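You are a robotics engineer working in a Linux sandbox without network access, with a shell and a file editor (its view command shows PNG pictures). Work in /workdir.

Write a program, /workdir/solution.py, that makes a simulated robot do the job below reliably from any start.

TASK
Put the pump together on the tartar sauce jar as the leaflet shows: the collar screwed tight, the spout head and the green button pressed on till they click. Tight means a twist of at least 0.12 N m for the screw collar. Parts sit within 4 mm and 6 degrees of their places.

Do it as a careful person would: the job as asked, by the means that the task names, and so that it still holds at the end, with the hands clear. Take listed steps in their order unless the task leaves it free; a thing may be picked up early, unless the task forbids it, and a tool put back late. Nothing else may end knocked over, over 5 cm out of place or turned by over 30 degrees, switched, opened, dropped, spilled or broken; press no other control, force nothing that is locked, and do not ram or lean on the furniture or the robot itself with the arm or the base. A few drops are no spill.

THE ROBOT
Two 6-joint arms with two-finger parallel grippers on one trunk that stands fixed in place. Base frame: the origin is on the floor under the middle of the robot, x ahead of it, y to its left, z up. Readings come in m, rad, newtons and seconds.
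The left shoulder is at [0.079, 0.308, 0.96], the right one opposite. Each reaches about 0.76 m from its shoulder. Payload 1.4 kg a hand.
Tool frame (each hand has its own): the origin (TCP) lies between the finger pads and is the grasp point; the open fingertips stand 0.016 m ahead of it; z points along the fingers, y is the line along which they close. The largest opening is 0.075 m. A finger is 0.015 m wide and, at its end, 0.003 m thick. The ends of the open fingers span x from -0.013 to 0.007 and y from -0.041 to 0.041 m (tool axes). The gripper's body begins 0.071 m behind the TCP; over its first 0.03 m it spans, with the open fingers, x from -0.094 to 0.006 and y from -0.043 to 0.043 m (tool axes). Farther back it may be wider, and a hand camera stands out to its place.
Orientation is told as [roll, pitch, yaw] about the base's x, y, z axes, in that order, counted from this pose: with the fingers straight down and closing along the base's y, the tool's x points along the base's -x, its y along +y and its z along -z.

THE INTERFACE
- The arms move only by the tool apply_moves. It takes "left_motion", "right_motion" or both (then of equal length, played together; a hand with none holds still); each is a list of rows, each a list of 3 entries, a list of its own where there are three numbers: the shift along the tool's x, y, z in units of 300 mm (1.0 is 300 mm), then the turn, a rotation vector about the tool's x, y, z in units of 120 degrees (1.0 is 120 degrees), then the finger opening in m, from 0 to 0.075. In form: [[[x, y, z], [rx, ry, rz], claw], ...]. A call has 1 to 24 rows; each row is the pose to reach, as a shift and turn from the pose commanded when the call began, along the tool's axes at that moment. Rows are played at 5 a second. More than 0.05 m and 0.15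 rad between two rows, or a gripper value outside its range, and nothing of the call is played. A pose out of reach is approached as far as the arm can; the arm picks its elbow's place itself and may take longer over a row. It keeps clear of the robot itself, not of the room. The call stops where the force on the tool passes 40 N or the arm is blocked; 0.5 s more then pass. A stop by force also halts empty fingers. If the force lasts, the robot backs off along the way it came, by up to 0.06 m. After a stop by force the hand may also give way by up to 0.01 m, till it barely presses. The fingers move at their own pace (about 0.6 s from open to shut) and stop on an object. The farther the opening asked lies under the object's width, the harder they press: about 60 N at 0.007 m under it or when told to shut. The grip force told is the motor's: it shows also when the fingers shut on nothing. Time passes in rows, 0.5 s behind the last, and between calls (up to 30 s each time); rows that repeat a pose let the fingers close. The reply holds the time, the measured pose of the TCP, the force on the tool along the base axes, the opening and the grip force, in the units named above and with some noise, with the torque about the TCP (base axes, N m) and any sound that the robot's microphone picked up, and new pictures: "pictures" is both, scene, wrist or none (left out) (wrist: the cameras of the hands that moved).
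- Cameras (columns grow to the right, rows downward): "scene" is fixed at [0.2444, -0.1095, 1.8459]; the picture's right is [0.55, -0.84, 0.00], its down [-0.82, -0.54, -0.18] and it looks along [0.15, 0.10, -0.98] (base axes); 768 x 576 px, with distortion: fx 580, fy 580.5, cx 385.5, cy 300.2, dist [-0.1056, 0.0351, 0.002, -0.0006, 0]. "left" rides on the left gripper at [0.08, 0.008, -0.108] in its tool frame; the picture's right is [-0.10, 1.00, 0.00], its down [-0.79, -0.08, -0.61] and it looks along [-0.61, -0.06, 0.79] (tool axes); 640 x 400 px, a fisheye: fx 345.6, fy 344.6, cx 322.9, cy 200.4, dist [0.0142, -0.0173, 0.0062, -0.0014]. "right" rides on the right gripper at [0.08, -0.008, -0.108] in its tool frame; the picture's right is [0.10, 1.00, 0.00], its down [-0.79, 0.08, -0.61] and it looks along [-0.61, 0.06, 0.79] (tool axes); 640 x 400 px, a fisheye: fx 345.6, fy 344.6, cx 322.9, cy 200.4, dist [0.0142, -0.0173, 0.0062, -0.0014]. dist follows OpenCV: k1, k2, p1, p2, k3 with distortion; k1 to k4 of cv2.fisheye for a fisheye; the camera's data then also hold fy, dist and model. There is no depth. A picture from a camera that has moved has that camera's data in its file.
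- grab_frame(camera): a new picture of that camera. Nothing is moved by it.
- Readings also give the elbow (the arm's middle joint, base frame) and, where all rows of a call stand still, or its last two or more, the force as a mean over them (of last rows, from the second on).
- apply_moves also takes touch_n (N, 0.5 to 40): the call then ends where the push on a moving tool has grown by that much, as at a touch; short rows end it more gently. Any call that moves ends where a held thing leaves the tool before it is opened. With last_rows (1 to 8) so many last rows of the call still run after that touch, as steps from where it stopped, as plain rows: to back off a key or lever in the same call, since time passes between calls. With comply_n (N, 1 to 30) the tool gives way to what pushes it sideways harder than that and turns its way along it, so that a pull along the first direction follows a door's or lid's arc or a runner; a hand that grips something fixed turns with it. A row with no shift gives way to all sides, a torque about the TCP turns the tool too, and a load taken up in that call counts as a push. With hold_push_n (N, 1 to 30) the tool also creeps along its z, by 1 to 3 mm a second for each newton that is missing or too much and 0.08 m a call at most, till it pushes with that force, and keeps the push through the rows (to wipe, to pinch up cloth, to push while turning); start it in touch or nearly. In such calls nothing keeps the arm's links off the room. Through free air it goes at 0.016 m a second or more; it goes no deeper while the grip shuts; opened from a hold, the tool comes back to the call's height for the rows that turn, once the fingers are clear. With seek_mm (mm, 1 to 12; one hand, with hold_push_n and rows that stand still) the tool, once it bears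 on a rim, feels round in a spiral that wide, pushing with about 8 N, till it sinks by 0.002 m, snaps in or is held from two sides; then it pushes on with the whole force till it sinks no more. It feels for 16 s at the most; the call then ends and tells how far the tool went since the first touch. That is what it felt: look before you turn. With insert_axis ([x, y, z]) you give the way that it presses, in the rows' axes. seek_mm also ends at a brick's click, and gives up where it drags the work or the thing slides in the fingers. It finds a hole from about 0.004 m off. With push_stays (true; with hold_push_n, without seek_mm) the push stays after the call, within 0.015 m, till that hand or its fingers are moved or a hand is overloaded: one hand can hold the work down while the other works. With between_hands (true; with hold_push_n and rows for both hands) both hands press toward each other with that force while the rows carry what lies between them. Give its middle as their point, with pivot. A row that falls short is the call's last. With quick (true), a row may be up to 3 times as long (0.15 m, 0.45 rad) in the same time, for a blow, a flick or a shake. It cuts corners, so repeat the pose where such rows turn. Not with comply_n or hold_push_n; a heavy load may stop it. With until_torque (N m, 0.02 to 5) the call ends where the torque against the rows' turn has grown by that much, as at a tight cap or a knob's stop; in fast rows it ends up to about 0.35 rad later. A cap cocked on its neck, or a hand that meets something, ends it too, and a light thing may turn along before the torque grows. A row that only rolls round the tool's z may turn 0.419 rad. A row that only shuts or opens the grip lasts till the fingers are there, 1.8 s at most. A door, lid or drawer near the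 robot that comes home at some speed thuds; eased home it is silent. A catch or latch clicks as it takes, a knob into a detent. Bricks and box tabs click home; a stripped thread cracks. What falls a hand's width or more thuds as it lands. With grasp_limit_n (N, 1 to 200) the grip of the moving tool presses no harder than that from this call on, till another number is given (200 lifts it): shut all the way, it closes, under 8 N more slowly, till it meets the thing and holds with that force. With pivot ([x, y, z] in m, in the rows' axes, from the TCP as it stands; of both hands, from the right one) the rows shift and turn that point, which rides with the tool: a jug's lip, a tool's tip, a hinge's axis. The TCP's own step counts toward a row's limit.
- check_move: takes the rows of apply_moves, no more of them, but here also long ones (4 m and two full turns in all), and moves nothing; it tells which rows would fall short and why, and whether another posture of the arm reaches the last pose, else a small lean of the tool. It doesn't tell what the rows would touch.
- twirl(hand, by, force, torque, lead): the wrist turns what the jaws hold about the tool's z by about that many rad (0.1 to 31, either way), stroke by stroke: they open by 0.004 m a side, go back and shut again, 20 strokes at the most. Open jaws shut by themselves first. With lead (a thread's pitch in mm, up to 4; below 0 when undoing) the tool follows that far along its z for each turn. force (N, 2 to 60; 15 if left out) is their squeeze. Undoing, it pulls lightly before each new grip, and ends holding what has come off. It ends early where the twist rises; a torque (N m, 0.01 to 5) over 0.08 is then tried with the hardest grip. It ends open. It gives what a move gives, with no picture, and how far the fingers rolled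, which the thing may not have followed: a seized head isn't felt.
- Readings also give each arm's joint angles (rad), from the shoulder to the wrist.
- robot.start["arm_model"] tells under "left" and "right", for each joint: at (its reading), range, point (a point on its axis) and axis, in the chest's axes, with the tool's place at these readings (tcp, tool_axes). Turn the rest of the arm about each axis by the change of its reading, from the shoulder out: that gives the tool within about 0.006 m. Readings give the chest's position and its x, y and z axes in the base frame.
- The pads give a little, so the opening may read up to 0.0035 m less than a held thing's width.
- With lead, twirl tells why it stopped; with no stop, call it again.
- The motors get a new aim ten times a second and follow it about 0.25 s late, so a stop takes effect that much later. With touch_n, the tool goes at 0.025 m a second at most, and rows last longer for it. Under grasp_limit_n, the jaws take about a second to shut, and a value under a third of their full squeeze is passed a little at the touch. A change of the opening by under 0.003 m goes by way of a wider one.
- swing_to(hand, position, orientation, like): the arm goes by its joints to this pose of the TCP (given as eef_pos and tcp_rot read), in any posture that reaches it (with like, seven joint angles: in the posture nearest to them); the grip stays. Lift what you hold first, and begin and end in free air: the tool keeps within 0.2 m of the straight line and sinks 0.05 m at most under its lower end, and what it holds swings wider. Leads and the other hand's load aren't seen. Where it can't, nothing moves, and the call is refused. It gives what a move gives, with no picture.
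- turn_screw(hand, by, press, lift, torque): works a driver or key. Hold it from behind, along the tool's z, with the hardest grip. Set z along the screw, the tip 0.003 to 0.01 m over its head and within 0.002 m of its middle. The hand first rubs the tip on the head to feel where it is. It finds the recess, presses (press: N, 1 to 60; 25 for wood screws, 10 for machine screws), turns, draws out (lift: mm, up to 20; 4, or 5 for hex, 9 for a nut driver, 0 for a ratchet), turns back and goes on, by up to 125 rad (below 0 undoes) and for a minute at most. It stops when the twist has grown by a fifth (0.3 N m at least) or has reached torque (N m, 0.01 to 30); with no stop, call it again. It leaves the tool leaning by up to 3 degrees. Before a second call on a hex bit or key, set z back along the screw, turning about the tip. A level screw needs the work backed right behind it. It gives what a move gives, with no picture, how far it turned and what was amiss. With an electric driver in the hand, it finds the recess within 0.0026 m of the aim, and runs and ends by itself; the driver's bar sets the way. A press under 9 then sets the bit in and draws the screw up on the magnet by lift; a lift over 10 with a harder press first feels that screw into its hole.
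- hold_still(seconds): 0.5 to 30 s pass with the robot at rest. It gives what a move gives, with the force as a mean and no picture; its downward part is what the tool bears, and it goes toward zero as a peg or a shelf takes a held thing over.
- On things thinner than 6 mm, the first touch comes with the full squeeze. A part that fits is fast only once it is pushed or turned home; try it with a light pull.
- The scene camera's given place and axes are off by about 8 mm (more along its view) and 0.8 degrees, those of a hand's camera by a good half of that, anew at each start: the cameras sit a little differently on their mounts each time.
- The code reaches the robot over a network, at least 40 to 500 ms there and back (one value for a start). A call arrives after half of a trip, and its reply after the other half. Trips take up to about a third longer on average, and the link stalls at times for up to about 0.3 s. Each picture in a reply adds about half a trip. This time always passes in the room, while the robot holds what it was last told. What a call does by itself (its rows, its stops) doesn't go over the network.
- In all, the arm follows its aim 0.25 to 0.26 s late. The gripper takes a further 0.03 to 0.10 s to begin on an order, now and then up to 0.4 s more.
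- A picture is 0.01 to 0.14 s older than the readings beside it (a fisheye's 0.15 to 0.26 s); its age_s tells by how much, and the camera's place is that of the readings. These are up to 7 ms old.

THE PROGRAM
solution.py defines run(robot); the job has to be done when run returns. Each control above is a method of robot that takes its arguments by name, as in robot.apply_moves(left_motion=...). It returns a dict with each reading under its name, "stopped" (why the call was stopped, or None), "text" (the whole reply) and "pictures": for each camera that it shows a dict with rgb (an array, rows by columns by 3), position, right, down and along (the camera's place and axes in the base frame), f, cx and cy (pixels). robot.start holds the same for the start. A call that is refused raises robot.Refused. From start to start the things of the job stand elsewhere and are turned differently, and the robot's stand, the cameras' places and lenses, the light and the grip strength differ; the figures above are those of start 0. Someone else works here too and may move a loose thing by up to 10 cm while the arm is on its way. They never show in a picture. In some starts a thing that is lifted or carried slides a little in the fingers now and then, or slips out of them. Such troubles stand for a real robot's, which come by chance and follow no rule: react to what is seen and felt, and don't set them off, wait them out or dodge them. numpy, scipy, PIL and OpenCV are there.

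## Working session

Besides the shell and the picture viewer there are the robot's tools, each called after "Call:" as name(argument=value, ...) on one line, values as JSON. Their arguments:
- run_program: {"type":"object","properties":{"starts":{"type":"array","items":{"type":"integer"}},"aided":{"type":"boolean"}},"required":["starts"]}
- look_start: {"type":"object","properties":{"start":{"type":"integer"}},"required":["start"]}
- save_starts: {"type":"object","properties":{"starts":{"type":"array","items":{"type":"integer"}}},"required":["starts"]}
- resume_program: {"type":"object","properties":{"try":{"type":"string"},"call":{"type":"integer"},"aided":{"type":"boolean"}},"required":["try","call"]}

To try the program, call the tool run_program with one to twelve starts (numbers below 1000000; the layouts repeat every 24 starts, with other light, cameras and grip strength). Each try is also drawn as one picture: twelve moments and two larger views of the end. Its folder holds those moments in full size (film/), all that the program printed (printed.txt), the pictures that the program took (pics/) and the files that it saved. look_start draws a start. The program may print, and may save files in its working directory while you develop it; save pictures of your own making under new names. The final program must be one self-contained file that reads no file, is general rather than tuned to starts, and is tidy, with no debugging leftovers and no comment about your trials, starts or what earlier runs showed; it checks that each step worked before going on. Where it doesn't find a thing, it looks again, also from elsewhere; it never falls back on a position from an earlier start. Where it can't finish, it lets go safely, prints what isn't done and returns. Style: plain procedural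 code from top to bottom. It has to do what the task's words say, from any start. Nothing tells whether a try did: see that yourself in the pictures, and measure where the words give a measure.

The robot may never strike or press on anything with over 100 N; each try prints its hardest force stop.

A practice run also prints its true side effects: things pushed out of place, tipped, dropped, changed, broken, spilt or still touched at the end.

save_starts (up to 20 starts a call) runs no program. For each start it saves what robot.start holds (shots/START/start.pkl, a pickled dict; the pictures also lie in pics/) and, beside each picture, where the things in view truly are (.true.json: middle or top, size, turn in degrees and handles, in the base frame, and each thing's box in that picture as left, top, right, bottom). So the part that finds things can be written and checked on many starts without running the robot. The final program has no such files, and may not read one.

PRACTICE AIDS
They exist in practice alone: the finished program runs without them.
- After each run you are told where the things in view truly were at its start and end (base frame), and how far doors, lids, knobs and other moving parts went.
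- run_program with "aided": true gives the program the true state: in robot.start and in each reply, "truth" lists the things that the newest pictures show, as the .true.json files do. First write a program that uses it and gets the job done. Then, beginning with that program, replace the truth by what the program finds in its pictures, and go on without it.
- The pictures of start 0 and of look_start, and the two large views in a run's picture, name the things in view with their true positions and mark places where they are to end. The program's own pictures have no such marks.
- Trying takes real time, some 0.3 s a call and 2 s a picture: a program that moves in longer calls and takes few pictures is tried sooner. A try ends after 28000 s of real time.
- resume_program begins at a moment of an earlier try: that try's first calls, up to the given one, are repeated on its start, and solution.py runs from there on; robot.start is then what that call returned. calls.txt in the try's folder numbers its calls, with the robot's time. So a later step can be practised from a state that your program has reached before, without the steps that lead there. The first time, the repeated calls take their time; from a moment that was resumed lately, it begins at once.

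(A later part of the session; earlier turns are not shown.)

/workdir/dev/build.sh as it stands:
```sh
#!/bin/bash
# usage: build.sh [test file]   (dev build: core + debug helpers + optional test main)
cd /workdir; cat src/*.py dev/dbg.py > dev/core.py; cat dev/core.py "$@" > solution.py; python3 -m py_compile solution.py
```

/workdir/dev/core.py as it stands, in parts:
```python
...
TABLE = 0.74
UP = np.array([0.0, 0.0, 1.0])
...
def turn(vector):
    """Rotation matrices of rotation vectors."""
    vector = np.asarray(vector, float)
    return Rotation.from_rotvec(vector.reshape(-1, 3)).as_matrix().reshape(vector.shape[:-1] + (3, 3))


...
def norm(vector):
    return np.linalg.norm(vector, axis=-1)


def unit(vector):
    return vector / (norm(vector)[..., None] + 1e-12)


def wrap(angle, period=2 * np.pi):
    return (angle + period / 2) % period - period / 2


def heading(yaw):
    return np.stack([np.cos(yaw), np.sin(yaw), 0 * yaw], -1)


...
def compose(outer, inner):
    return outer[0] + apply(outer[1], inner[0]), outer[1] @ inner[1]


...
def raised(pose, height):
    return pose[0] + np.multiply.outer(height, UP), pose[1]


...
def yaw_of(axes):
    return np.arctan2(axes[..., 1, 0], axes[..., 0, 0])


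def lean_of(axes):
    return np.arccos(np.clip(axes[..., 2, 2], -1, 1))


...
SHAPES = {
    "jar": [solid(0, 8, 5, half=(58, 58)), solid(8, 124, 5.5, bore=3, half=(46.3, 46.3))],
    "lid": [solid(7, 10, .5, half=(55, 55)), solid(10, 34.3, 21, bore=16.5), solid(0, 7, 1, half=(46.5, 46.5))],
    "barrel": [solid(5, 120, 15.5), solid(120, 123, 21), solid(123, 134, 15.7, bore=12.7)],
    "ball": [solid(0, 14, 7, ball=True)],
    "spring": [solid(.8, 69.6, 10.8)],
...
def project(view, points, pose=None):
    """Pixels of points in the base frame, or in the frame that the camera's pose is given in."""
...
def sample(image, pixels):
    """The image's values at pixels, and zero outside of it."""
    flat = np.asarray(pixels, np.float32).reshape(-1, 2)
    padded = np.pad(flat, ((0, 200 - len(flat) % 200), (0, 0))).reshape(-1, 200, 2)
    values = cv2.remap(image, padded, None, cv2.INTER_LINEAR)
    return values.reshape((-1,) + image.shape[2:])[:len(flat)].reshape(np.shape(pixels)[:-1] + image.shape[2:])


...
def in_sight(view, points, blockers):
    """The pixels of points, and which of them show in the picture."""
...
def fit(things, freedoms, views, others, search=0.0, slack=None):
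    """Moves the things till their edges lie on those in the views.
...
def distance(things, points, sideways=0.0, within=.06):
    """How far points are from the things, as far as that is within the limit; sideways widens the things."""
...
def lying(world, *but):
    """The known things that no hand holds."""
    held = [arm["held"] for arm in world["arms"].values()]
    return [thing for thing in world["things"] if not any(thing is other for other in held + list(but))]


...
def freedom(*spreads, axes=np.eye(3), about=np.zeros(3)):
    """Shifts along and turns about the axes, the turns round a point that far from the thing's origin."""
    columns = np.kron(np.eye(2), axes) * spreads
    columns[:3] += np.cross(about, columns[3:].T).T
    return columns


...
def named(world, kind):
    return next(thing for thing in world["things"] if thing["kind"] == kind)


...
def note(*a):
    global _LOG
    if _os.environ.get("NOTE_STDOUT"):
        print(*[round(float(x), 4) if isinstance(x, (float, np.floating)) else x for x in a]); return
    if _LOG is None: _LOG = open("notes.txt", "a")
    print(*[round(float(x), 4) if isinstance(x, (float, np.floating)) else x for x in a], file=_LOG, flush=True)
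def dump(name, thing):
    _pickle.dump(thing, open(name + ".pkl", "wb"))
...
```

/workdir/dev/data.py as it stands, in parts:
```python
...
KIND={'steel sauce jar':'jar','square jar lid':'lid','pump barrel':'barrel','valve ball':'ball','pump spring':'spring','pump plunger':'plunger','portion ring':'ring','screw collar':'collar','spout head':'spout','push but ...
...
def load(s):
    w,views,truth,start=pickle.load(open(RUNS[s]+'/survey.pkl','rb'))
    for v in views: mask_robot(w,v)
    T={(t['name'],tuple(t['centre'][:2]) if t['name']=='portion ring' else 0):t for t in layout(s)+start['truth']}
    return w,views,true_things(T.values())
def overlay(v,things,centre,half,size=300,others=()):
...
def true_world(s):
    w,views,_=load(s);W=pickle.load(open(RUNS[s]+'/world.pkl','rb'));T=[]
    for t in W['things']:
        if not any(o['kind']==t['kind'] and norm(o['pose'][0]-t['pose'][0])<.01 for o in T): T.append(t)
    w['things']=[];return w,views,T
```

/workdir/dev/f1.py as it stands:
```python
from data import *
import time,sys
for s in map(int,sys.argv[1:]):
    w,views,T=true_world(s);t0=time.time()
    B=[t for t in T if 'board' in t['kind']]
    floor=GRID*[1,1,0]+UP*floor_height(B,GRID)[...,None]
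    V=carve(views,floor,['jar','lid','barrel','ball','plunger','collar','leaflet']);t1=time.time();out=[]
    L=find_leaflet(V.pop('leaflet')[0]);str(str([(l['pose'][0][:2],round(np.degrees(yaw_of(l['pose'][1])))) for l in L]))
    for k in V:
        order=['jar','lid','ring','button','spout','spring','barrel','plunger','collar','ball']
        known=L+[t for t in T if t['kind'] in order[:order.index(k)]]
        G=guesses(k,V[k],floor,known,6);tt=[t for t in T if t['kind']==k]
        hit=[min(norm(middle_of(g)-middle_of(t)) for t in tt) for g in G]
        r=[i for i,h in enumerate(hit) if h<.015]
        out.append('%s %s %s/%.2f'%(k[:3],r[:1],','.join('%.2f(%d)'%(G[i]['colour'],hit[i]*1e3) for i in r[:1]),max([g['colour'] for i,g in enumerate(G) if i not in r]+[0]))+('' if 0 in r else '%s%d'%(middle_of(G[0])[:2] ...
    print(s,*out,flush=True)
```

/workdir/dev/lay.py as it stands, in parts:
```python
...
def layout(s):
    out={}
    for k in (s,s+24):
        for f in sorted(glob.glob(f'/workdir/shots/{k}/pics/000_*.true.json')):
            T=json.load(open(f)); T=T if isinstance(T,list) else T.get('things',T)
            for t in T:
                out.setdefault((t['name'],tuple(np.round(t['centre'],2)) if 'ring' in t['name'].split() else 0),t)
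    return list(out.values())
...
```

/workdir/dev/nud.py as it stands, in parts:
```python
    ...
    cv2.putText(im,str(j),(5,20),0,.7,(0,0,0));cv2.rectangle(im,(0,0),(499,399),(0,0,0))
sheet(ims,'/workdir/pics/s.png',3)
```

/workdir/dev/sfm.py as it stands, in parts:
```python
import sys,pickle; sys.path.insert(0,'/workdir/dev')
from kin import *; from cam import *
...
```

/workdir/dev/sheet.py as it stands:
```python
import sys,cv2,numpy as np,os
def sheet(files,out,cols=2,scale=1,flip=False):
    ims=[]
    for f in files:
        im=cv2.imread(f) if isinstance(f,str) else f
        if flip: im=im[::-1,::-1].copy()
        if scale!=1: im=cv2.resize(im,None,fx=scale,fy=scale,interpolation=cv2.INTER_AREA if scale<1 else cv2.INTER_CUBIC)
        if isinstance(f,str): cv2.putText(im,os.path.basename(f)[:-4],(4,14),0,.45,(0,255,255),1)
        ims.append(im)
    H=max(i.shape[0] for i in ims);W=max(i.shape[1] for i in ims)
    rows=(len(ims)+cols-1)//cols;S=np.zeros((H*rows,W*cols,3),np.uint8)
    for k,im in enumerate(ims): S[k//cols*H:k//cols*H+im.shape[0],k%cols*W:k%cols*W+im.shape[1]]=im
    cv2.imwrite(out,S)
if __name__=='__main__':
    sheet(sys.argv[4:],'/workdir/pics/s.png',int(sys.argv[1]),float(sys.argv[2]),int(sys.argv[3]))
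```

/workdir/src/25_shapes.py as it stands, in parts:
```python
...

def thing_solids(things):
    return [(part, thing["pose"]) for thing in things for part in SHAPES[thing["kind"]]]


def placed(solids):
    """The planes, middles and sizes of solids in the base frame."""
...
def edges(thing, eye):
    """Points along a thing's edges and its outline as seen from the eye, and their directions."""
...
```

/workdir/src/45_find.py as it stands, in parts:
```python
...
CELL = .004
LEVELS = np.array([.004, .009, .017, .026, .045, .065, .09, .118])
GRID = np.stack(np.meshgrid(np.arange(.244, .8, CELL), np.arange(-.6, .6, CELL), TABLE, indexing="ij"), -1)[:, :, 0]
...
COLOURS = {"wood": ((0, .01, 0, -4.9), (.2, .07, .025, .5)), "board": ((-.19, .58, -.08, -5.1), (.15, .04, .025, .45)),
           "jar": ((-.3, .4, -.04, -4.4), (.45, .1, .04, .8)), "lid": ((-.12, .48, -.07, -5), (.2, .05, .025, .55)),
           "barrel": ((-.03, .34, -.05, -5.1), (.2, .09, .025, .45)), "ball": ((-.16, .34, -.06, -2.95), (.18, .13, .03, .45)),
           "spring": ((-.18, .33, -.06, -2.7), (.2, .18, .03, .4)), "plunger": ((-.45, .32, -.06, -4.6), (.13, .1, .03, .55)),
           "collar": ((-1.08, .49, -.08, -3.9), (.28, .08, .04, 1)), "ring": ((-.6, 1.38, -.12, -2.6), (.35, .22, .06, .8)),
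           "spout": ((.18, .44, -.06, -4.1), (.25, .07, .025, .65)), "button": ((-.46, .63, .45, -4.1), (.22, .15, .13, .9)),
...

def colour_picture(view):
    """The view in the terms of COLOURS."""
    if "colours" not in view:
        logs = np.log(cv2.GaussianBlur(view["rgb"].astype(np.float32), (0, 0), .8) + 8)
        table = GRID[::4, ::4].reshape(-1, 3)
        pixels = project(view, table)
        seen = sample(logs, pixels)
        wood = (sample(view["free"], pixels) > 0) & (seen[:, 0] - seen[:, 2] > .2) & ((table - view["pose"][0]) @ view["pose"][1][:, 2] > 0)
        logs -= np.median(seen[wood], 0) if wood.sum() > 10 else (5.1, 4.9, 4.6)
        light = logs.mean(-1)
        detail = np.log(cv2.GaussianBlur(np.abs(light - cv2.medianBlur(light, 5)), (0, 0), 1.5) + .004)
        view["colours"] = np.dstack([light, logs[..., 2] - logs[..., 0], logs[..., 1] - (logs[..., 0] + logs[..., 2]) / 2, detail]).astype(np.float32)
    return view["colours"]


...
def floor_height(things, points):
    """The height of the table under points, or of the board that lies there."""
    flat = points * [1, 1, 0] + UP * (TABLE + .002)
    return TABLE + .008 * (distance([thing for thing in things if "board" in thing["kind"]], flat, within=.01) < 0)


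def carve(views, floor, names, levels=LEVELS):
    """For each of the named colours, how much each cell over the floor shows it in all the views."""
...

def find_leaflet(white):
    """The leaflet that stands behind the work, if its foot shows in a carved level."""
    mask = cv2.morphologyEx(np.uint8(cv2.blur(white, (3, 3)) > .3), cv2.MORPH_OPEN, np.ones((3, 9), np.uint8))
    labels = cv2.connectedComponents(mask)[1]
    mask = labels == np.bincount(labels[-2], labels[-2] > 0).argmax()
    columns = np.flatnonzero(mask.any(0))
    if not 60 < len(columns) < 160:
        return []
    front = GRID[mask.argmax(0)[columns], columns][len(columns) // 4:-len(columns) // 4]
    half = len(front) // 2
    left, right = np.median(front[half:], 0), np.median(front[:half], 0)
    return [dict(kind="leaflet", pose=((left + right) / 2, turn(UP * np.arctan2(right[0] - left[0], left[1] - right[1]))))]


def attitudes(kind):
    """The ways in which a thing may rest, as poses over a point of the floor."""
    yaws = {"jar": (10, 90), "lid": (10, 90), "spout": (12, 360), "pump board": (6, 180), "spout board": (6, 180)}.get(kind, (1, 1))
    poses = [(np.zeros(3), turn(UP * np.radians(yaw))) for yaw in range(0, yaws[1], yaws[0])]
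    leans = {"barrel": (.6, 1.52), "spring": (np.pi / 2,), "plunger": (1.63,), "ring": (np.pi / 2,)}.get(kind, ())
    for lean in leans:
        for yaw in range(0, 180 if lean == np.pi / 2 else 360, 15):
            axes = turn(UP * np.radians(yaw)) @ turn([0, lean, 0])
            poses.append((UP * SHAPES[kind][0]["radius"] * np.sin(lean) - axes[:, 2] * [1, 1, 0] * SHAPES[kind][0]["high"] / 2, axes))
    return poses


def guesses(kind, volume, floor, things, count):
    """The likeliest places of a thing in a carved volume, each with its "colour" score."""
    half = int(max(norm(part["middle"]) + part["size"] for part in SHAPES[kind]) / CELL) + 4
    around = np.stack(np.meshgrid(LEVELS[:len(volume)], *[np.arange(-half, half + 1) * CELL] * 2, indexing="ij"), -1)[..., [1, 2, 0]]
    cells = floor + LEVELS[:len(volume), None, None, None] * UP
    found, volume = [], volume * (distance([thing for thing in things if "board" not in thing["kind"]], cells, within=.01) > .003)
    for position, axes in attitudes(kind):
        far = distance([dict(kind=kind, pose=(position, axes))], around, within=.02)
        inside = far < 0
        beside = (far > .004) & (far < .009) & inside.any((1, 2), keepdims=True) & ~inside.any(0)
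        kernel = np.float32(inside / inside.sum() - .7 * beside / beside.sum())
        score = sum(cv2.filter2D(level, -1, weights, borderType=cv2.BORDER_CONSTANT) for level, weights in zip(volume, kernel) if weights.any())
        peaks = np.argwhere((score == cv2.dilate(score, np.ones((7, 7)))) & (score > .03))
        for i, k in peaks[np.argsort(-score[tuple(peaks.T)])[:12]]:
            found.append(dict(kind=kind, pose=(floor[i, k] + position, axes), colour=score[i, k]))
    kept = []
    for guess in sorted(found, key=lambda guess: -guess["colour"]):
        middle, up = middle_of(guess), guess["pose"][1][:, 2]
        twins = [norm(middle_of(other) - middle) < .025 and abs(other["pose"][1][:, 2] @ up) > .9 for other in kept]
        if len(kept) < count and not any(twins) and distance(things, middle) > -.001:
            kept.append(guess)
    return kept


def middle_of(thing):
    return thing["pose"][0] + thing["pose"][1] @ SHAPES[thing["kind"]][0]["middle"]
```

```bash
cd /workdir; python3 - <<'E'
p='src/45_find.py';s=open(p).read()
s=s.replace('''def find_leaflet(white):''','''def level_edges(views, cells):
    """The edges that all views agree on at the height of the cells, as directions of twice their angle."""
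    sums, counts = np.zeros(cells.shape[:2] + (2,), np.float32), np.full(cells.shape[:2] + (1,), 1.5, np.float32)
    for view in views:
        pixels = project(view, cells).astype(np.float32)
        shown = (sample(view["free"], pixels) > 0) & (unit(view["pose"][0] - cells)[..., 2] > .25) & ((cells - view["pose"][0]) @ view["pose"][1][:, 2] > .08)
        shown = cv2.erode(np.uint8(shown), np.ones((3, 3), np.uint8))[..., None]
        fine = cv2.remap(colour_picture(view), cv2.resize(pixels, None, fx=3, fy=3), None, cv2.INTER_LINEAR)[..., :2]
        x, y = (cv2.Sobel(fine, -1, k, 1 - k, scale=1 / 4) for k in (0, 1))
        turned = np.dstack([(x * x - y * y).sum(-1), 2 * (x * y).sum(-1)]) / ((x * x + y * y).sum(-1, keepdims=True) + .005)
        sums += cv2.resize(turned, cells.shape[1::-1], interpolation=cv2.INTER_AREA) * shown
        counts += shown
    return sums / counts


def rim_score(part, pose, field):
    """How well the upper rim of a thing's part lies on the edges, with the thing over each cell."""
    on_top = part["points"][:, 2] > part["high"] - .0001
    cells, twice = part["points"][on_top] @ pose[1].T / CELL, 2 * np.arctan2(*(part["along"][on_top] @ pose[1].T).T[1::-1])
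    ticks = np.arange(-20, 21)
    marks = np.maximum(1 - np.abs(ticks - cells[:, :2, None]), 0)
    kernels = np.einsum("pi,pj,pk->kij", marks[:, 0], marks[:, 1], -heading(twice)[:, :2] / len(twice))
    return sum(cv2.filter2D(field[..., k], -1, kernels[k], borderType=cv2.BORDER_CONSTANT) for k in (0, 1))


def find_leaflet(white):''')
s=s.replace('''def guesses(kind, volume, floor, things, count):''','''RIMS = {"jar": (1,), "lid": (0, 1), "barrel": (1, 2), "collar": (0,)}


def guesses(kind, views, volume, floor, things, count):''')
s=s.replace('''[thing for thing in things if "board" not in thing["kind"]], cells, within=.01) > .003)''','''things, cells, within=.01) > .003)
    rims = [(SHAPES[kind][k], level_edges(views, floor + UP * SHAPES[kind][k]["high"])) for k in RIMS.get(kind, ())]''')
s=s.replace('''        peaks = np.argwhere''','''        if rims and axes[2, 2] > .99:
            score = score + sum(rim_score(part, (position, axes), field) for part, field in rims) * 2 / len(rims)
        peaks = np.argwhere''')
open(p,'w').write(s)
p='dev/f1.py';s=open(p).read()
s=s.replace("guesses(k,V[k]","guesses(k,views,V[k]").replace("known=L+","known=L+B+").replace(",'plunger','collar','leaflet'",",'collar','leaflet'").replace("print(s,*out","print(s,'%.0f'%(time.time()-t1),*out")
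open(p,'w').write(s)
E
dev/build.sh; cd dev; (timeout 280 python3 f1.py 0 1 2 3 4 5 6 7 8 9 10 11 > /tmp/o1 2>&1 &) ; timeout 280 python3 f1.py 12 13 14 15 16 17 18 19 20 21 22 23 > /tmp/o2 2>&1; sleep 5; cat /tmp/o1 /tmp/o2 | sed 's/array//'
```

```text
0 11 jar [0] 1.18(3)/0.71 lid [0] 1.22(2)/0.53 bar [0] 0.43(4)/0.39 bal [0] 0.57(1)/0.51 col [0] 1.00(0)/0.32
1 12 jar [0] 1.16(0)/0.56 lid [0] 1.22(1)/0.47 bar [0] 1.32(0)/0.34 bal [0] 0.53(1)/0.39 col [0] 1.22(1)/0.25
2 12 jar [0] 1.29(1)/0.53 lid [0] 1.17(0)/0.46 bar [0] 1.41(1)/0.35 bal [0] 0.55(4)/0.43 col [0] 1.57(0)/0.28
3 12 jar [0] 1.11(2)/0.53 lid [0] 0.82(1)/0.44 bar [0] 1.18(1)/0.44 bal [0] 0.64(1)/0.42 col [0] 1.27(4)/0.25
4 11 jar [0] 1.26(2)/0.61 lid [0] 1.03(3)/0.38 bar [0] 1.26(1)/0.41 bal [0] 0.58(4)/0.49 col [0] 1.12(7)/0.32
5 11 jar [0] 1.34(0)/0.63 lid [0] 1.21(0)/0.46 bar [0] 1.06(2)/0.38 bal [0] 0.52(2)/0.46 col [0] 1.13(5)/0.24
6 12 jar [0] 1.19(1)/0.58 lid [0] 0.96(8)/0.33 bar [0] 1.21(3)/0.38 bal [0] 0.65(1)/0.51 col [0] 1.13(1)/0.38
7 11 jar [0] 1.10(1)/0.56 lid [0] 1.12(1)/0.36 bar [0] 1.25(2)/0.40 bal [0] 0.57(0)/0.35 col [0] 1.35(1)/0.27
8 10 jar [0] 1.12(2)/0.49 lid [0] 1.31(2)/0.51 bar [0] 1.10(1)/0.35 bal [0] 0.65(1)/0.54 col [0] 1.08(3)/0.27
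9 12 jar [0] 1.19(2)/0.59 lid [0] 1.07(1)/0.39 bar [0] 1.36(1)/0.31 bal [0] 0.54(3)/0.28 col [0] 1.45(1)/0.24
10 12 jar [0] 1.35(1)/0.78 lid [0] 1.26(5)/0.45 bar [0] 1.14(3)/0.35 bal [0] 0.56(1)/0.36 col [0] 1.10(6)/0.37
11 13 jar [0] 1.18(2)/0.46 lid [0] 0.95(1)/0.50 bar [0] 1.18(1)/0.39 bal [0] 0.28(2)/0.24 col [0] 1.20(5)/0.26
12 12 jar [0] 1.20(2)/0.59 lid [0] 1.03(2)/0.51 bar [0] 1.18(1)/0.35 bal [0] 0.49(1)/0.32 col [0] 1.00(7)/0.26
13 11 jar [0] 1.18(3)/0.44 lid [0] 1.27(2)/0.57 bar [0] 1.20(1)/0.37 bal [0] 0.47(5)/0.46 col [0] 1.03(4)/0.28
14 12 jar [0] 1.15(1)/0.53 lid [0] 0.84(2)/0.43 bar [0] 1.04(1)/0.35 bal [0] 0.51(1)/0.41 col [0] 0.96(2)/0.28
15 11 jar [0] 1.34(0)/0.53 lid [0] 1.10(1)/0.37 bar [0] 1.25(0)/0.39 bal [0] 0.60(2)/0.44 col [0] 1.19(6)/0.30
16 11 jar [0] 1.13(1)/0.45 lid [0] 1.04(1)/0.43 bar [0] 1.20(2)/0.45 bal [0] 0.61(2)/0.31 col [0] 1.32(1)/0.23
17 11 jar [0] 1.33(2)/0.46 lid [0] 1.01(8)/0.45 bar [0] 1.09(2)/0.35 bal [0] 0.58(0)/0.33 col [0] 1.55(1)/0.42
18 12 jar [0] 1.39(0)/0.59 lid [0] 1.13(2)/0.42 bar [0] 1.28(2)/0.39 bal [0] 0.61(1)/0.50 col [0] 1.39(1)/0.27
19 12 jar [0] 1.12(2)/0.62 lid [0] 1.05(2)/0.40 bar [0] 1.31(2)/0.41 bal [0] 0.62(2)/0.41 col [0] 1.46(1)/0.25
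20 11 jar [0] 1.31(1)/0.55 lid [0] 0.84(2)/0.64 bar [0] 1.22(1)/0.41 bal [0] 0.57(2)/0.35 col [0] 1.36(2)/0.29
21 12 jar [0] 1.16(0)/0.51 lid [0] 1.21(5)/0.44 bar [0] 1.25(2)/0.36 bal [0] 0.63(3)/0.38 col [0] 1.12(5)/0.27
22 13 jar [0] 1.35(1)/0.61 lid [0] 1.03(1)/0.43 bar [0] 1.17(2)/0.40 bal [0] 0.54(1)/0.44 col [0] 1.40(2)/0.24
23 12 jar [0] 1.31(1)/0.50 lid [0] 1.07(1)/0.38 bar [0] 1.19(0)/0.40 bal [0] 0.67(1)/0.40 col [0] 1.08(0)/0.28
```

```bash
cd /workdir/dev; cat > /tmp/a.py <<'E'
import sys; sys.path.insert(0,'/workdir/dev')
from data import *
ims=[]
for s in (1,2,4,6,9,13,15,19):
    w,views,T=true_world(s);jar=[t for t in T if t['kind']=='jar'][0];p,R=jar['pose']
    for k in range(4):
        A=R@turn(UP*k*np.pi/2);u,z=np.meshgrid(np.arange(-.05,.05,.001),np.arange(.124,.008,-.001))
        P=p+np.stack([u,u*0-.0518,z],-1)@A.T
        fr=sorted(views,key=lambda v:-(unit(v['pose'][0]-P[58,50])@-A[:,1])*(sample(v['free'],project(v,P[58:59,50]))[0]>0))
        for v in fr[:1]:
            im=sample(v['rgb'],project(v,P))[...,::-1].copy();cv2.putText(im,'%d:%d %.2f'%(s,k,unit(v['pose'][0]-P[58,50])@-A[:,1]),(2,112),0,.38,(0,0,255),1);ims.append(im)
sheet(ims,'/workdir/pics/s.png',8)
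for s in range(24): print(s,[(KIND[t['name']],t['tilt']) for t in layout(s) if t['name'] in KIND and t['tilt']>0 and 'ball' not in t['name']],end='; ')
E
timeout 100 python3 /tmp/a.py && echo ok
```

```text
0 [('barrel', 36), ('spout', 3)]; 1 [('spout', 3)]; 2 [('spout', 3)]; 3 [('collar', 10), ('spout', 3)]; 4 [('collar', 14), ('spout', 3)]; 5 [('ring', 35), ('collar', 13), ('spout', 3), ('button', 21)]; 6 [('lid', 7), ('ring', 32), ('spout', 3)]; 7 [('spout', 3)]; 8 [('collar', 12), ('spout', 3), ('button', 22)]; 9 [('spout', 3)]; 10 [('lid', 5), ('collar', 11), ('spout', 3)]; 11 [('collar', 11), ('spout', 3)]; 12 [('collar', 12), ('spout', 3)]; 13 [('collar', 10), ('spout', 3)]; 14 [('spout', 3)]; 15 [('collar', 12), ('spout', 3)]; 16 [('spout', 3)]; 17 [('lid', 6), ('spout', 3)]; 18 [('spring', 90), ('spout', 3)]; 19 [('ring', 24), ('spout', 3)]; 20 [('spout', 3)]; 21 [('lid', 5), ('collar', 10), ('spout', 3)]; 22 [('spout', 3), ('button', 21)]; 23 [('ring', 30), ('spout', 3)]; ok
```

View /workdir/pics/s.png

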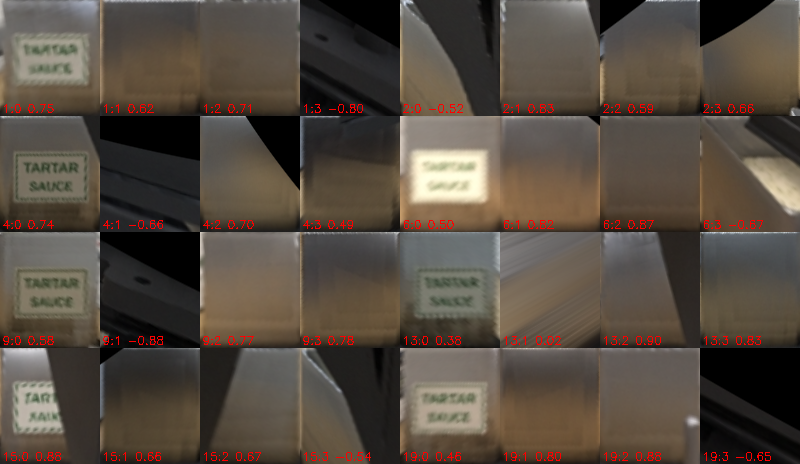

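```bash
cd /workdir; python3 - <<'E'
p='src/45_find.py';s=open(p).read()
s=s.replace('''def middle_of(thing):
    return thing["pose"][0] + thing["pose"][1] @ SHAPES[thing["kind"]][0]["middle"]
''','''def best_views(views, thing, things, count=7):
    """The views that show most of a thing, taken in turn from the different cameras."""
    ranked = {}
    for view in views:
        points = edges(thing, view["pose"][0])[0][::3]
        share = in_sight(view, points, placed(thing_solids(things) + view["solids"]))[1].mean()
        if share > .15:
            ranked.setdefault(view["name"], []).append((-share * view["f"] / norm(middle_of(thing) - view["pose"][0]), view))
    ranked = [(worth / (1 + k), view) for own in ranked.values() for k, (worth, view) in enumerate(sorted(own, key=lambda pair: pair[0]))]
    return [view for _, view in sorted(ranked, key=lambda pair: pair[0])[:count]]


def refine(guess, views, things):
    """The guess fitted to the views: flat on its floor, or else tilted, as on the edge of a board."""
    kind, views, guess = guess["kind"], best_views(views, guess, things), dict(guess, score=0.0)
    twist, upright = .06 * (kind in UNROUND), lean_of(guess["pose"][1]) < .1
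    if views and upright:
        fit([guess], [freedom(.003, .003, .0004, .003, .02 * (kind == "spout") + .003, twist, axes=guess["pose"][1])], views, things, .007)
    around = middle_of(guess) + heading(np.arange(12) * np.pi / 6) * (SHAPES[kind][0]["size"] + .004)
    if not views or upright and (np.ptp(floor_height(things, around)) == 0 and guess["score"] > .3 or kind in ("jar", "pump board", "spout board")):
        return guess
    lean = 0.0 if kind == "ball" else min(.005 / SHAPES[kind][0]["size"], .25) + .03 * (not upright)
    tilted = dict(guess)
    for share in (1, .4):
        about = middle_of(tilted) - tilted["pose"][0]
        fit([tilted], [freedom(.003, .003, .003, lean, lean, twist if upright else .1, about=about) * share], views, things, .009 * share ** .5)
    return tilted if tilted["score"] > guess["score"] + .04 else guess


def tidy_axes(thing):
    """Turns a round thing's own axes about its axis till their y is level, and takes the end of a lying spring
    that is nearer to the robot for its top."""
    (position, axes), kind = thing["pose"], thing["kind"]
    if kind in ("spring", "ring") and axes[2, 2] < .5 and axes[:2, 2] @ (position[:2] - [.06, np.copysign(.3, position[1])]) > 0:
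        position, axes = 2 * middle_of(thing) - position, axes * [1, -1, -1]
    if kind not in UNROUND:
        thing["pose"] = position, turn(UP * np.arctan2(axes[1, 2], axes[0, 2])) @ turn([0, lean_of(axes) * (lean_of(axes) > .03), 0])


def find(world, kinds, views):
    """Adds a thing of each of the kinds to the known things. Returns the kinds that didn't show."""
    things, missing, volumes = world["things"], [], {}
    for kind in kinds:
        if "board" in kind:
            floor, volume = GRID, volumes.setdefault("board", volumes.get("board") if volumes else carve(views, GRID, ["board"], np.array([.008]))["board"])
        else:
            floor = GRID * [1, 1, 0] + UP * floor_height(things, GRID)[..., None]
            volumes = volumes if kind in volumes else carve(views, floor, list({kind for kind in kinds if kind in COLOURS}))
            volume = volumes[kind]
        if kind == "leaflet":
            things += find_leaflet(volume[0])
            continue
        tries = guesses(kind, views, volume, floor, things)
        tries = [refine(guess, views, things) for guess in tries if guess["colour"] > .7 * tries[0]["colour"]]
        best = max(tries, key=lambda guess: guess["score"] + guess["colour"] / 2, default=None)
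        note("find", kind, [(round(t["colour"], 2), round(t["score"], 2), round(np.degrees(lean_of(t["pose"][1])))) for t in tries], best and best["pose"][0] * 1e3)  #DBG
        if best and best["score"] > LEAST_SCORE:
            tidy_axes(best)
            things.append(best)
        else:
            missing.append(kind)
    return missing


def read_label(world, views):
    """Adds what the views tell of how much print there is on each of the jar's four sides."""
    jar = named(world, "jar")
    across, height = np.meshgrid(np.arange(-.036, .037, .001), np.arange(.04, .086, .001))
    for side, seen in enumerate(jar.setdefault("print", [[], [], [], []])):
        axes = jar["pose"][1] @ turn(UP * side * np.pi / 2)
        points = jar["pose"][0] + np.stack([across, 0 * across - .053, height], -1) @ axes.T
        for view in views:
            line = view["pose"][0] - points.mean((0, 1))
            sharpness = unit(line) @ -axes[:, 1] * view["f"] / norm(line)
            shown = in_sight(view, points[::3, ::3].reshape(-1, 3), placed(thing_solids(lying(world)) + view["solids"]))[1]
            if sharpness > 300 and shown.mean() > .5:
                grey = np.log(sample(view["rgb"], project(view, points)).mean(-1) + 15)
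                marks = np.abs(cv2.GaussianBlur(grey, (0, 0), 1) - cv2.GaussianBlur(grey, (0, 0), 3))
                seen.append(np.median(marks[::3, ::3].ravel()[shown]))
''')
s=s.replace('def guesses(kind, views, volume, floor, things, count):','def guesses(kind, views, volume, floor, things):').replace("len(kept) < count and","len(kept) < 4 and")
s=s.replace('''    kept = []
    for guess''','''    if kind == "plunger":
        found += [dict(kind=kind, pose=compose(thing["pose"], (np.array([.08, .065, .008]), np.eye(3))), colour=.4) for thing in things if thing["kind"] == "spout board"]
    kept = []
    for guess''').replace("and distance(things, middle) > -.001:","and distance(things, middle + UP * .012) > -.001:")
s=s.replace('''    found = []
''','')
s=s.replace('''RIMS = {''','''RIMS = {''').replace('''RIMS = {"jar": (1,), "lid": (0, 1), "barrel": (1, 2), "collar": (0,)}


''','')
s=s.replace('''

def colour_picture''','''# The parts of each shape whose upper rims are looked for as well.
RIMS = {"jar": (1,), "lid": (0, 1), "barrel": (1, 2), "collar": (0,)}
UNROUND = ("jar", "lid", "spout", "pump board", "spout board")
LEAST_SCORE = .14


def colour_picture''',1)
s=s.replace('''"pump board": (6, 180), "spout board": (6, 180)}''','''"pump board": (6, 180), "spout board": (6, 180)}''')
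s=s.replace('''        tries = [refine(guess''','''        if "board" in kind:
            tries += [dict(guess, pose=(guess["pose"][0], guess["pose"][1] * [-1, -1, 1])) for guess in tries]
        tries = [refine(guess''')
open(p,'w').write(s)
p='src/25_shapes.py';s=open(p).read()
s=s.replace('''def thing_solids(things):''','''def middle_of(thing):
    return thing["pose"][0] + thing["pose"][1] @ SHAPES[thing["kind"]][0]["middle"]


def thing_solids(things):''')
open(p,'w').write(s)
E
dev/build.sh; cat > dev/f2.py <<'E'
from data import *
import time,sys,core
ORDER=["pump board","spout board","leaflet","jar","lid","ring","ring","button","spout","spring","barrel","plunger","collar","ball"]
for s in map(int,sys.argv[1:]):
    w,views,T=true_world(s);t0=time.time();log=[];core.note=lambda *a:log.append(a)
    miss=find(w,ORDER,views);out=[];TT={KIND[t['name']]:t['tilt'] for t in layout(s) if t['name'] in KIND}
    for g in w['things']:
        tt=[t for t in T if t['kind']==g['kind']]
        if not tt: continue
        t=min(tt,key=lambda t:norm(middle_of(t)-middle_of(g)));d=norm(middle_of(t)-middle_of(g))*1e3
        a=np.degrees(np.arccos(min(abs(t['pose'][1][:,2]@g['pose'][1][:,2]),1)));y=np.degrees(wrap(yaw_of(t['pose'][1])-yaw_of(g['pose'][1]),np.pi/2 if g['kind'] in('jar','lid') else 2*np.pi))*(g['kind'] in UNROUND)
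        if d>1.5 or a>3.5 or abs(y)>1.5 or g['score']<.25: out.append('%s %.2f d%.1f a%.0f(%.0f) y%.0f'%(g['kind'],g['score'],d,a,np.degrees(lean_of(g['pose'][1])),y))
    jar=named(w,'jar');read_label(w,views);k=int(round(wrap(yaw_of([t for t in T if t['kind']=='jar'][0]['pose'][1])-yaw_of(jar['pose'][1]))/np.pi*2))%4
    print(s,'%.0fs'%(time.time()-t0),miss,*out,'|',[(len(p),int(1e3*min(p)),int(1e3*np.median(p)),int(1e3*max(p))) if p else 0 for p in jar['print'][k:]+jar['print'][:k]],flush=True)
    pickle.dump((w['things'],log),open('/tmp/found%d.pkl'%s,'wb'))
E
cd dev; export OMP_NUM_THREADS=1; (timeout 560 python3 f2.py 0 1 2 3 4 5 6 7 8 9 10 11 > /tmp/o1 2>&1 &) ; timeout 560 python3 f2.py 12 13 14 15 16 17 18 19 20 21 22 23 > /tmp/o2 2>&1; sleep 5; cat /tmp/o1 /tmp/o2
```

```text
0 29s [] | [0, (3, 2, 3, 4), 0, (2, 9, 11, 14)]
1 28s [] | [(7, 34, 40, 51), (8, 2, 4, 5), (7, 2, 2, 5), 0]
2 26s [] | [0, (7, 1, 2, 4), (2, 3, 3, 3), (5, 2, 3, 5)]
3 29s [] | [0, (4, 2, 2, 3), (8, 2, 3, 3), (7, 2, 2, 3)]
4 31s [] ball 0.23 d9.5 a0(0) y-0 | [(3, 36, 49, 49), 0, (4, 2, 2, 4), (1, 5, 5, 5)]
5 27s [] ring 0.33 d5.2 a25(14) y-0 ball 0.33 d553.4 a0(0) y-0 | [(1, 43, 43, 43), (4, 2, 2, 4), 0, (5, 2, 2, 7)]
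6 20s [] ring 0.28 d1.2 a77(77) y-0 ball 0.35 d179.9 a0(0) y0 | [(1, 29, 29, 29), (4, 2, 2, 4), (8, 2, 3, 6), 0]
7 21s [] ball 0.25 d1.7 a0(0) y-0 | [0, (3, 2, 2, 2), (8, 2, 3, 6), (6, 2, 2, 3)]
8 20s [] button 0.50 d6.6 a25(25) y0 | [(7, 38, 48, 58), (7, 1, 2, 4), 0, 0]
9 19s [] | [(2, 42, 42, 42), 0, (7, 1, 2, 3), (11, 2, 3, 4)]
10 21s [] | [(1, 45, 45, 45), (4, 2, 2, 4), 0, (5, 2, 2, 4)]
11 21s [] ball 0.40 d406.2 a0(0) y0 | [0, (7, 2, 2, 4), (6, 2, 2, 6), 0]
12 29s [] | [0, (1, 2, 2, 2), (8, 2, 3, 4), (4, 2, 3, 4)]
13 29s [] ball 0.35 d4.7 a0(0) y0 | [0, 0, (7, 2, 2, 4), (7, 2, 3, 7)]
14 28s [] spout 0.37 d1.6 a3(0) y-1 | [(1, 34, 34, 34), 0, (3, 2, 3, 6), (2, 3, 4, 4)]
15 28s [] | [(6, 39, 47, 50), (3, 4, 5, 6), (4, 2, 3, 4), 0]
16 31s [] plunger 0.31 d1.9 a0(0) y-0 ball 0.23 d1.6 a0(0) y0 | [(2, 36, 40, 45), (6, 2, 2, 4), 0, (4, 2, 2, 4)]
17 25s [] ball 0.29 d4.0 a0(0) y-0 | [(7, 35, 45, 53), 0, 0, (7, 2, 2, 5)]
18 21s [] spout 0.37 d2.2 a1(0) y0 spring 0.44 d2.3 a7(90) y0 ball 0.34 d367.7 a0(0) y0 | [0, (4, 1, 2, 5), (2, 5, 5, 5), (4, 2, 3, 5)]
19 19s [] | [(1, 35, 35, 35), (7, 2, 3, 5), (7, 1, 2, 3), 0]
20 20s [] | [(1, 40, 40, 40), (4, 2, 2, 5), 0, (4, 1, 2, 3)]
21 20s [] ball 0.38 d4.6 a0(0) y0 | [(7, 33, 39, 49), (4, 2, 3, 5), 0, (7, 2, 2, 3)]
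22 20s [] button 0.45 d2.8 a27(15) y0 spout 0.39 d2.8 a1(4) y0 | [(1, 41, 41, 41), (5, 2, 3, 5), 0, (5, 1, 2, 4)]
23 21s [] ring 0.35 d5.9 a31(0) y-0 | [(3, 34, 35, 38), (7, 2, 3, 6), 0, (7, 1, 2, 3)]
```

```bash
cd /workdir/dev; cat > /tmp/a.py <<'E'
import sys; sys.path.insert(0,'/workdir/dev')
from data import *
ims=[]
for s in (4,5,6,11,13,18,21):
    w,views,T=true_world(s);b=[t for t in T if t['kind']=='ball'][0];F,log=pickle.load(open('/tmp/found%d.pkl'%s,'rb'));f=[t for t in F if t['kind']=='ball'][0]
    print(s,log[-1][2:])
    O=[t for t in T if t is not b]
    for v in best_views(views,b,O)[:6]: ims.append(overlay(v,[],middle_of(b),.016*v['f']/norm(v['pose'][0]-b['pose'][0]),120))
    for v in best_views(views,f,O)[:2]: ims.append(overlay(v,[f],middle_of(f),.016*v['f']/norm(v['pose'][0]-f['pose'][0]),120))
sheet(ims,'/workdir/pics/s.png',8)
E
timeout 100 python3 /tmp/a.py | sed 's/np.float..//g' && echo ok
```

```text
4 ([((0.58), (0.23), 0), ((0.49), (0.19), 0)], array([343.38, 317.35, 744.63]))
5 ([((0.52), (0.23), 0), ((0.46), (0.22), 0), ((0.42), (0.33), 0)], array([739.44, -90.92, 739.29]))
6 ([((0.65), (0.25), 0), ((0.51), (0.35), 0)], array([778.11,  90.91, 739.57]))
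11 ([((0.28), (0.24), 0), ((0.24), (0.4), 0), ((0.21), (0.26), 0)], array([780.09, 141.16, 735.24]))
13 ([((0.47), (0.35), 0), ((0.46), (0.33), 0), ((0.4), (0.25), 0), ((0.37), (0.31), 0)], array([436.62, -32.06, 735.69]))
18 ([((0.61), (0.26), 0), ((0.5), (0.34), 0)], array([696.83,  99.69, 739.48]))
21 ([((0.63), (0.38), 0)], array([ 423.84, -115.14,  743.82]))
ok
```

View /workdir/pics/s.png

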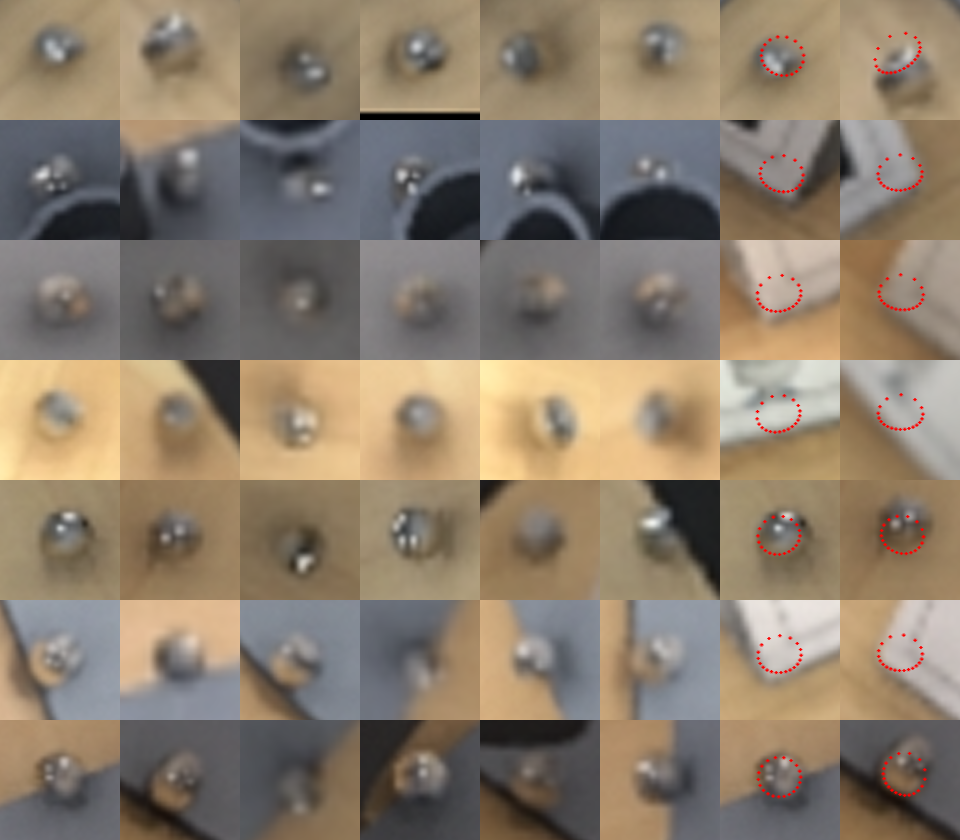

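```bash
cd /workdir; python3 - <<'E'
p='src/45_find.py';s=open(p).read()
a=s.index('def find_leaflet');b=s.index('def attitudes')
s=s[:a]+'''def find_leaflet(white):
    """The leaflet that stands behind the work, if its foot shows in a carved level, and the cells that it hides."""
    labels = cv2.connectedComponents(cv2.morphologyEx(np.uint8(cv2.blur(white, (3, 3)) > .25), cv2.MORPH_OPEN, np.ones((3, 9), np.uint8)))[1]
    mask = (labels == np.bincount(labels[-2], labels[-2] > 0).argmax()) & (labels > 0)
    columns, behind = np.flatnonzero(mask.any(0)), cv2.dilate(np.uint8(mask), np.ones((7, 9), np.uint8)) > 0
    if not 40 < len(columns) < 160:
        return [], behind
    x, y, _ = GRID[mask.argmax(0)[columns], columns].T
    slopes = np.linspace(-.25, .25, 21)
    fronts = np.median(x - slopes[:, None] * (y - y.mean()), 1)
    best = (np.abs(x - slopes[:, None] * (y - y.mean()) - fronts[:, None]) < CELL).sum(1).argmax()
    return [dict(kind="leaflet", pose=(np.array([fronts[best], y.mean(), TABLE]), turn(-slopes[best] * UP)))], behind


'''+s[b:]
a=s.index('def refine');b=s.index('def tidy_axes')
s=s[:a]+'''def tipped(guess, downhill, lean):
    """The guess leaning that way from a board's edge, with its lowest point on the table."""
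    tip = turn(np.cross(UP, downhill) * lean)
    pose = middle_of(guess) + tip @ (guess["pose"][0] - middle_of(guess)), tip @ guess["pose"][1]
    return dict(guess, pose=raised(pose, TABLE - edges(dict(guess, pose=pose), UP * 9)[0][:, 2].min()))


def refine(guess, views, things):
    """The guess fitted to the views: as it is, or else tilted, as on the edge of a board."""
    kind, views, guess = guess["kind"], best_views(views, guess, things), dict(guess, score=0.0)
    size, twist, upright = SHAPES[kind][0]["size"], .06 * (kind in UNROUND), lean_of(guess["pose"][1]) < .1
    if not views:
        return guess
    if kind == "ball":
        fit([guess], [freedom(.001, .001, .0003, 0, 0, 0)], views, things)
        return dict(guess, score=guess["colour"] / 2)
    spokes, tries = heading(np.arange(24) * np.pi / 12), []
    low = floor_height(things, middle_of(guess) + spokes * size) < TABLE + .004
    if upright and 0 < low.mean() < 1 and kind not in ("jar", "pump board", "spout board"):
        tries = [tipped(guess, unit(spokes[low].mean(0)), np.arcsin(min(.008 / size / share, .7))) for share in (.9, 1.25, 1.7)]
    if upright:
        fit([guess], [freedom(.003, .003, .0004, .003, .03 * (kind == "spout") + .003, twist, axes=guess["pose"][1])], views, things, .007)
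    else:
        tries = [dict(guess)]
    for tilted in tries:
        lean, about = min(.0015 / size, .08) + .05 * (not upright), middle_of(tilted) - tilted["pose"][0]
        fit([tilted], [freedom(.003, .003, .0015, lean, lean, twist if upright else .1, about=about)], views, things, .008)
    return max([guess] + tries, key=lambda found: found["score"] + .02 * (found is guess))


'''+s[b:]
a=s.index('def find(world');b=s.index('        tries = guesses(')
s=s[:a]+'''def find(world, kinds, views):
    """Adds a thing of each of the kinds to the known things. Returns the kinds that didn't show."""
    things, missing = world["things"], []
    floor = GRID * [1, 1, 0] + UP * floor_height(things, GRID)[..., None]
    volumes = carve(views, floor, list({kind.split()[-1] for kind in kinds}), LEVELS[1:2] if "board" in kinds[0] else LEVELS)
    for kind in kinds:
        volume = volumes[kind.split()[-1]] * ~world["behind"]
'''+s[b:]
s=s.replace('''def read_label''','''def survey(world, views):
    """Finds the leaflet, the boards, the jar and the parts in the views of the look round."""
    world["things"], world["behind"] = find_leaflet(carve(views, GRID, ["leaflet"], LEVELS[:1])["leaflet"][0])
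    find(world, ["pump board", "spout board"], views)
    find(world, ["jar", "lid", "ring", "ring", "button", "spout", "spring", "barrel", "plunger", "collar", "ball"], views)


def read_label''')
open(p,'w').write(s)
p='dev/f2.py';s=open(p).read()
s=s.replace("miss=find(w,ORDER,views);out=[]","survey(w,views);miss=14-len(w['things']);out=[str([(l['pose'][0][:2],round(np.degrees(yaw_of(l['pose'][1])))) for l in w['things'][:1]])]").replace("""'|',[(len(p),int(1e3*min(p)),int(1e3*np.median(p)),int(1e3*max(p))) if p else 0 for p in jar['print'][k:]+jar['print'][:k]],""","").replace("pickle.dump((w['things'],log)","pickle.dump((w['things'],log,w['behind'])")
open(p,'w').write(s)
E
dev/build.sh; cd dev; export OMP_NUM_THREADS=1; (timeout 560 python3 f2.py 0 1 2 3 4 5 6 7 8 9 10 11 > /tmp/o1 2>&1 &) ; timeout 560 python3 f2.py 12 13 14 15 16 17 18 19 20 21 22 23 > /tmp/o2 2>&1; sleep 5; cat /tmp/o1 /tmp/o2 | sed 's/array//'
```

```text
0 26s 0 [(([ 0.72, -0.01]), 1)] spout 0.46 d3.0 a2(0) y0
1 24s 0 [(([ 0.74, -0.04]), 1)]
2 28s 0 [(([0.7, 0. ]), 10)] ball 0.28 d1.8 a0(0) y0
3 33s 0 [(([0.77, 0.03]), 14)]
4 31s 0 [(([0.75, 0.19]), 6)] ball 0.29 d4.8 a0(0) y0
5 29s 0 [(([0.74, 0.11]), -3)] ball 0.26 d2.2 a0(0) y0
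6 29s 0 [(([ 0.76, -0.11]), -3)] ring 0.27 d1.1 a64(90) y-0
7 27s 0 [(([0.72, 0.11]), -4)]
8 27s 0 [(([ 0.74, -0.04]), -1)]
9 25s 1 [(([0.55, 0.24]), 0)] ball 0.27 d1.6 a0(0) y-0
10 28s 0 [(([0.69, 0.06]), 1)]
11 26s 1 [(([0.74, 0.04]), -14)]
12 26s 0 [(([0.7 , 0.14]), -11)] ball 0.25 d0.3 a0(0) y-0
13 25s 0 [(([ 0.72, -0.05]), -1)] ball 0.23 d6.0 a0(0) y-0
14 29s 0 [(([0.68, 0.  ]), 9)] spout 0.37 d1.6 a3(0) y-1
15 32s 0 [(([0.73, 0.01]), -1)] ball 0.30 d1.9 a0(0) y0
16 30s 0 [(([ 0.67, -0.13]), -9)] plunger 0.31 d1.9 a0(0) y-0 ball 0.30 d2.6 a0(0) y-0
17 29s 0 [(([0.73, 0.12]), -10)]
18 29s 0 [(([ 0.69, -0.11]), -1)] spout 0.38 d2.2 a2(0) y0 spring 0.44 d2.3 a7(90) y0
19 25s 0 [(([0.76, 0.09]), 3)]
20 26s 0 [(([0.67, 0.13]), -7)]
21 27s 0 [(([0.7 , 0.03]), -4)] ball 0.32 d4.2 a0(0) y0
22 26s 0 [(([ 0.69, -0.05]), 3)] spout 0.38 d2.8 a0(4) y0
23 26s 0 [(([ 0.72, -0.15]), -14)]
```

```bash
cd /workdir; grep -n -i -B1 -A12 "drag\|wall" dev/t_e1.py dev/t_e2.py dev/t_e3.py | cut -c1-220 | head -60; for r in 007 008 009 010 011; do grep -l "line" runs/${r}_*/notes.txt; done; cat runs/009_start1/notes.txt | cut -c1-170 | head -40
```

```text
runs/007_start1/notes.txt
runs/010_start1/notes.txt
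runs/011_start1/notes.txtgrep: runs/008_*/notes.txt: No such file or directory
grep: runs/009_*/notes.txt: No such file or directory
cat: runs/009_start1/notes.txt: No such file or directory
```

```bash
cd /workdir; cat dev/t_e1.py | cut -c1-200; cut -c1-170 runs/007_start1/notes.txt | head -30; grep -h -o "[^.]*\(sound\|click\|thud\|hear\|microph\)[^.]*" runs/*/printed.txt runs/*/notes.txt runs/*/calls.txt | sort | uniq -c | head
```

```text
def run(robot):
    world = resume(robot, "006_start1/survey")
    L, R = world["arms"]["left"], world["arms"]["right"]
    shots = []
    def snap(name):
        shots.append(new_view(world, name, robot.grab_frame(camera=name)["pictures"][name]))
    # leaflet close-ups
    go(world, "right", (.42, -.2, 1.03), tool_axes(.4, .5), opening=WIDE)
    for p, yaw, tilt in [((.66, -.16, .97), .25, 1.0), ((.66, -.06, .97), .2, 1.0), ((.66, -.08, 1.05), .2, 1.15), ((.68, -.17, .90), .2, .95), ((.66, -.17, .97), .25, 1.0)]:
        go(world, "right", p, tool_axes(yaw, tilt)); snap("right")
    go(world, "right", (.40, -.06, .97), tool_axes(.6, .1))
    # friction ramp
    log = []
    a0 = R["q"].copy()
    for k in list(range(0, 34, 2)) + list(range(34, -30, -2)) + list(range(-30, 32, 2)):
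        command(world, {"right": [a0 + k * .001 * np.array([.5, 1, .8, .8, .7, .7])]})
        log.append((R["aim"] - a0, R["q"] - a0, R["force"]))
    dump("ramp", log)
    # jar
    ax = tool_axes(0., .5)
    go(world, "right", (.585, -.088, .92), ax, opening=.03)
    line(world, "right", (.60, -.088, .89), ax); snap("right")
    line(world, "right", (.60, -.088, .853), ax, step=.006); snap("right")
    R["opening"] = 0
    r = command(world, {"right": [R["aim"]] * 5}, pictures="both"); note("gap", R["gap"], R["force"], r["right_gripper_force"], truth_of(r, "sauce jar"))
    base = R["aim"].copy(); p0, R0 = chain(R, base)[0]
    for dx in (.01, .02, .03, .045, .06, .08, .1, .12):
        q = solve(R, (p0 + [-dx, 0, 0], R0), R["aim"], read=True)[0]
        r = command(world, {"right": list(np.linspace(R["aim"], q, 4)[1:]) + [q] * 2}, pictures="wrist")
        note(dx, pose_error(tool_pose(R), (np.array([.6, -.088, .853]), ax)) * 1e3, R["force"], [(t["centre"], t["yaw"], t["tilt"]) for t in truth_of(r, "sauce jar")])
    command(world, {"right": [R["q"]] * 2})
    R["opening"] = .03
    command(world, {"right": [R["aim"]] * 4})
    line(world, "right", tool_pose(R)[0] + [0, 0, .06], pictures="both")
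    dump("shots", (bare(world), shots))
line right [600. -88. 890.] err [ 1.04 -0.09  0.98  2.34 -3.24  0.82] F [-4.3 -1.2 -0.8] gap 0.0298
line right [600. -88. 853.] err [  1.58  -1.14   9.23   7.35 -16.87  -0.23] F [ 6.3  3.1 -0.3] gap 0.0298
gap 0.0028 [3.7 3.1 0.4] 52.5 [{'name': 'steel sauce jar', 'centre': [0.619, -0.033, 0.802], 'size': [0.128, 0.128, 0.125], 'yaw': 179.0, 'tilt': 0, 'foot_top_z': [0.74, 
0.01 [ -1.7    4.26  -9.93  20.23 -21.07 -21.12] [11.7  6.2 -1.6] [([0.619, -0.033, 0.803], 179.0, 0)]
0.02 [ -4.39   3.42  -9.04  21.86 -48.84 -14.72] [12.5  5.1 -0.5] [([0.617, -0.033, 0.804], 179.0, 1)]
0.03 [ -8.33   3.49  -8.12  25.54 -75.67 -12.08] [13.   5.7 -0.4] [([0.615, -0.033, 0.806], 179.0, 3)]
0.045 [-23.75  -1.99  -8.53  11.13 -63.29 -18.21] [12.8  5.1 -4.1] [([0.599, -0.041, 0.805], 179.0, 2)]
0.06 [-35.19  -5.81  -8.49  10.58 -68.78 -30.34] [11.7  4.4 -5.2] [([0.589, -0.045, 0.805], 178.0, 2)]
0.08 [-57.75 -11.16  -8.92   8.66 -55.82 -47.9 ] [11.6  3.1 -4. ] [([0.567, -0.051, 0.804], 177.0, 1)]
0.1 [-78.49 -13.22  -9.42   8.07 -48.77 -63.44] [10.2  1.9 -5.4] [([0.546, -0.054, 0.803], 176.0, 1)]
0.12 [-96.22 -13.7   -9.     7.9  -49.66 -77.97] [11.   1.6 -5.2] [([0.529, -0.055, 0.804], 176.0, 1)]
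line right [ 504.95 -104.46  902.77] err [-1.58 -0.75 -7.82 -8.02 16.33 -3.59] F [ 0.4  0.2 -1.7] gap 0.0301
```

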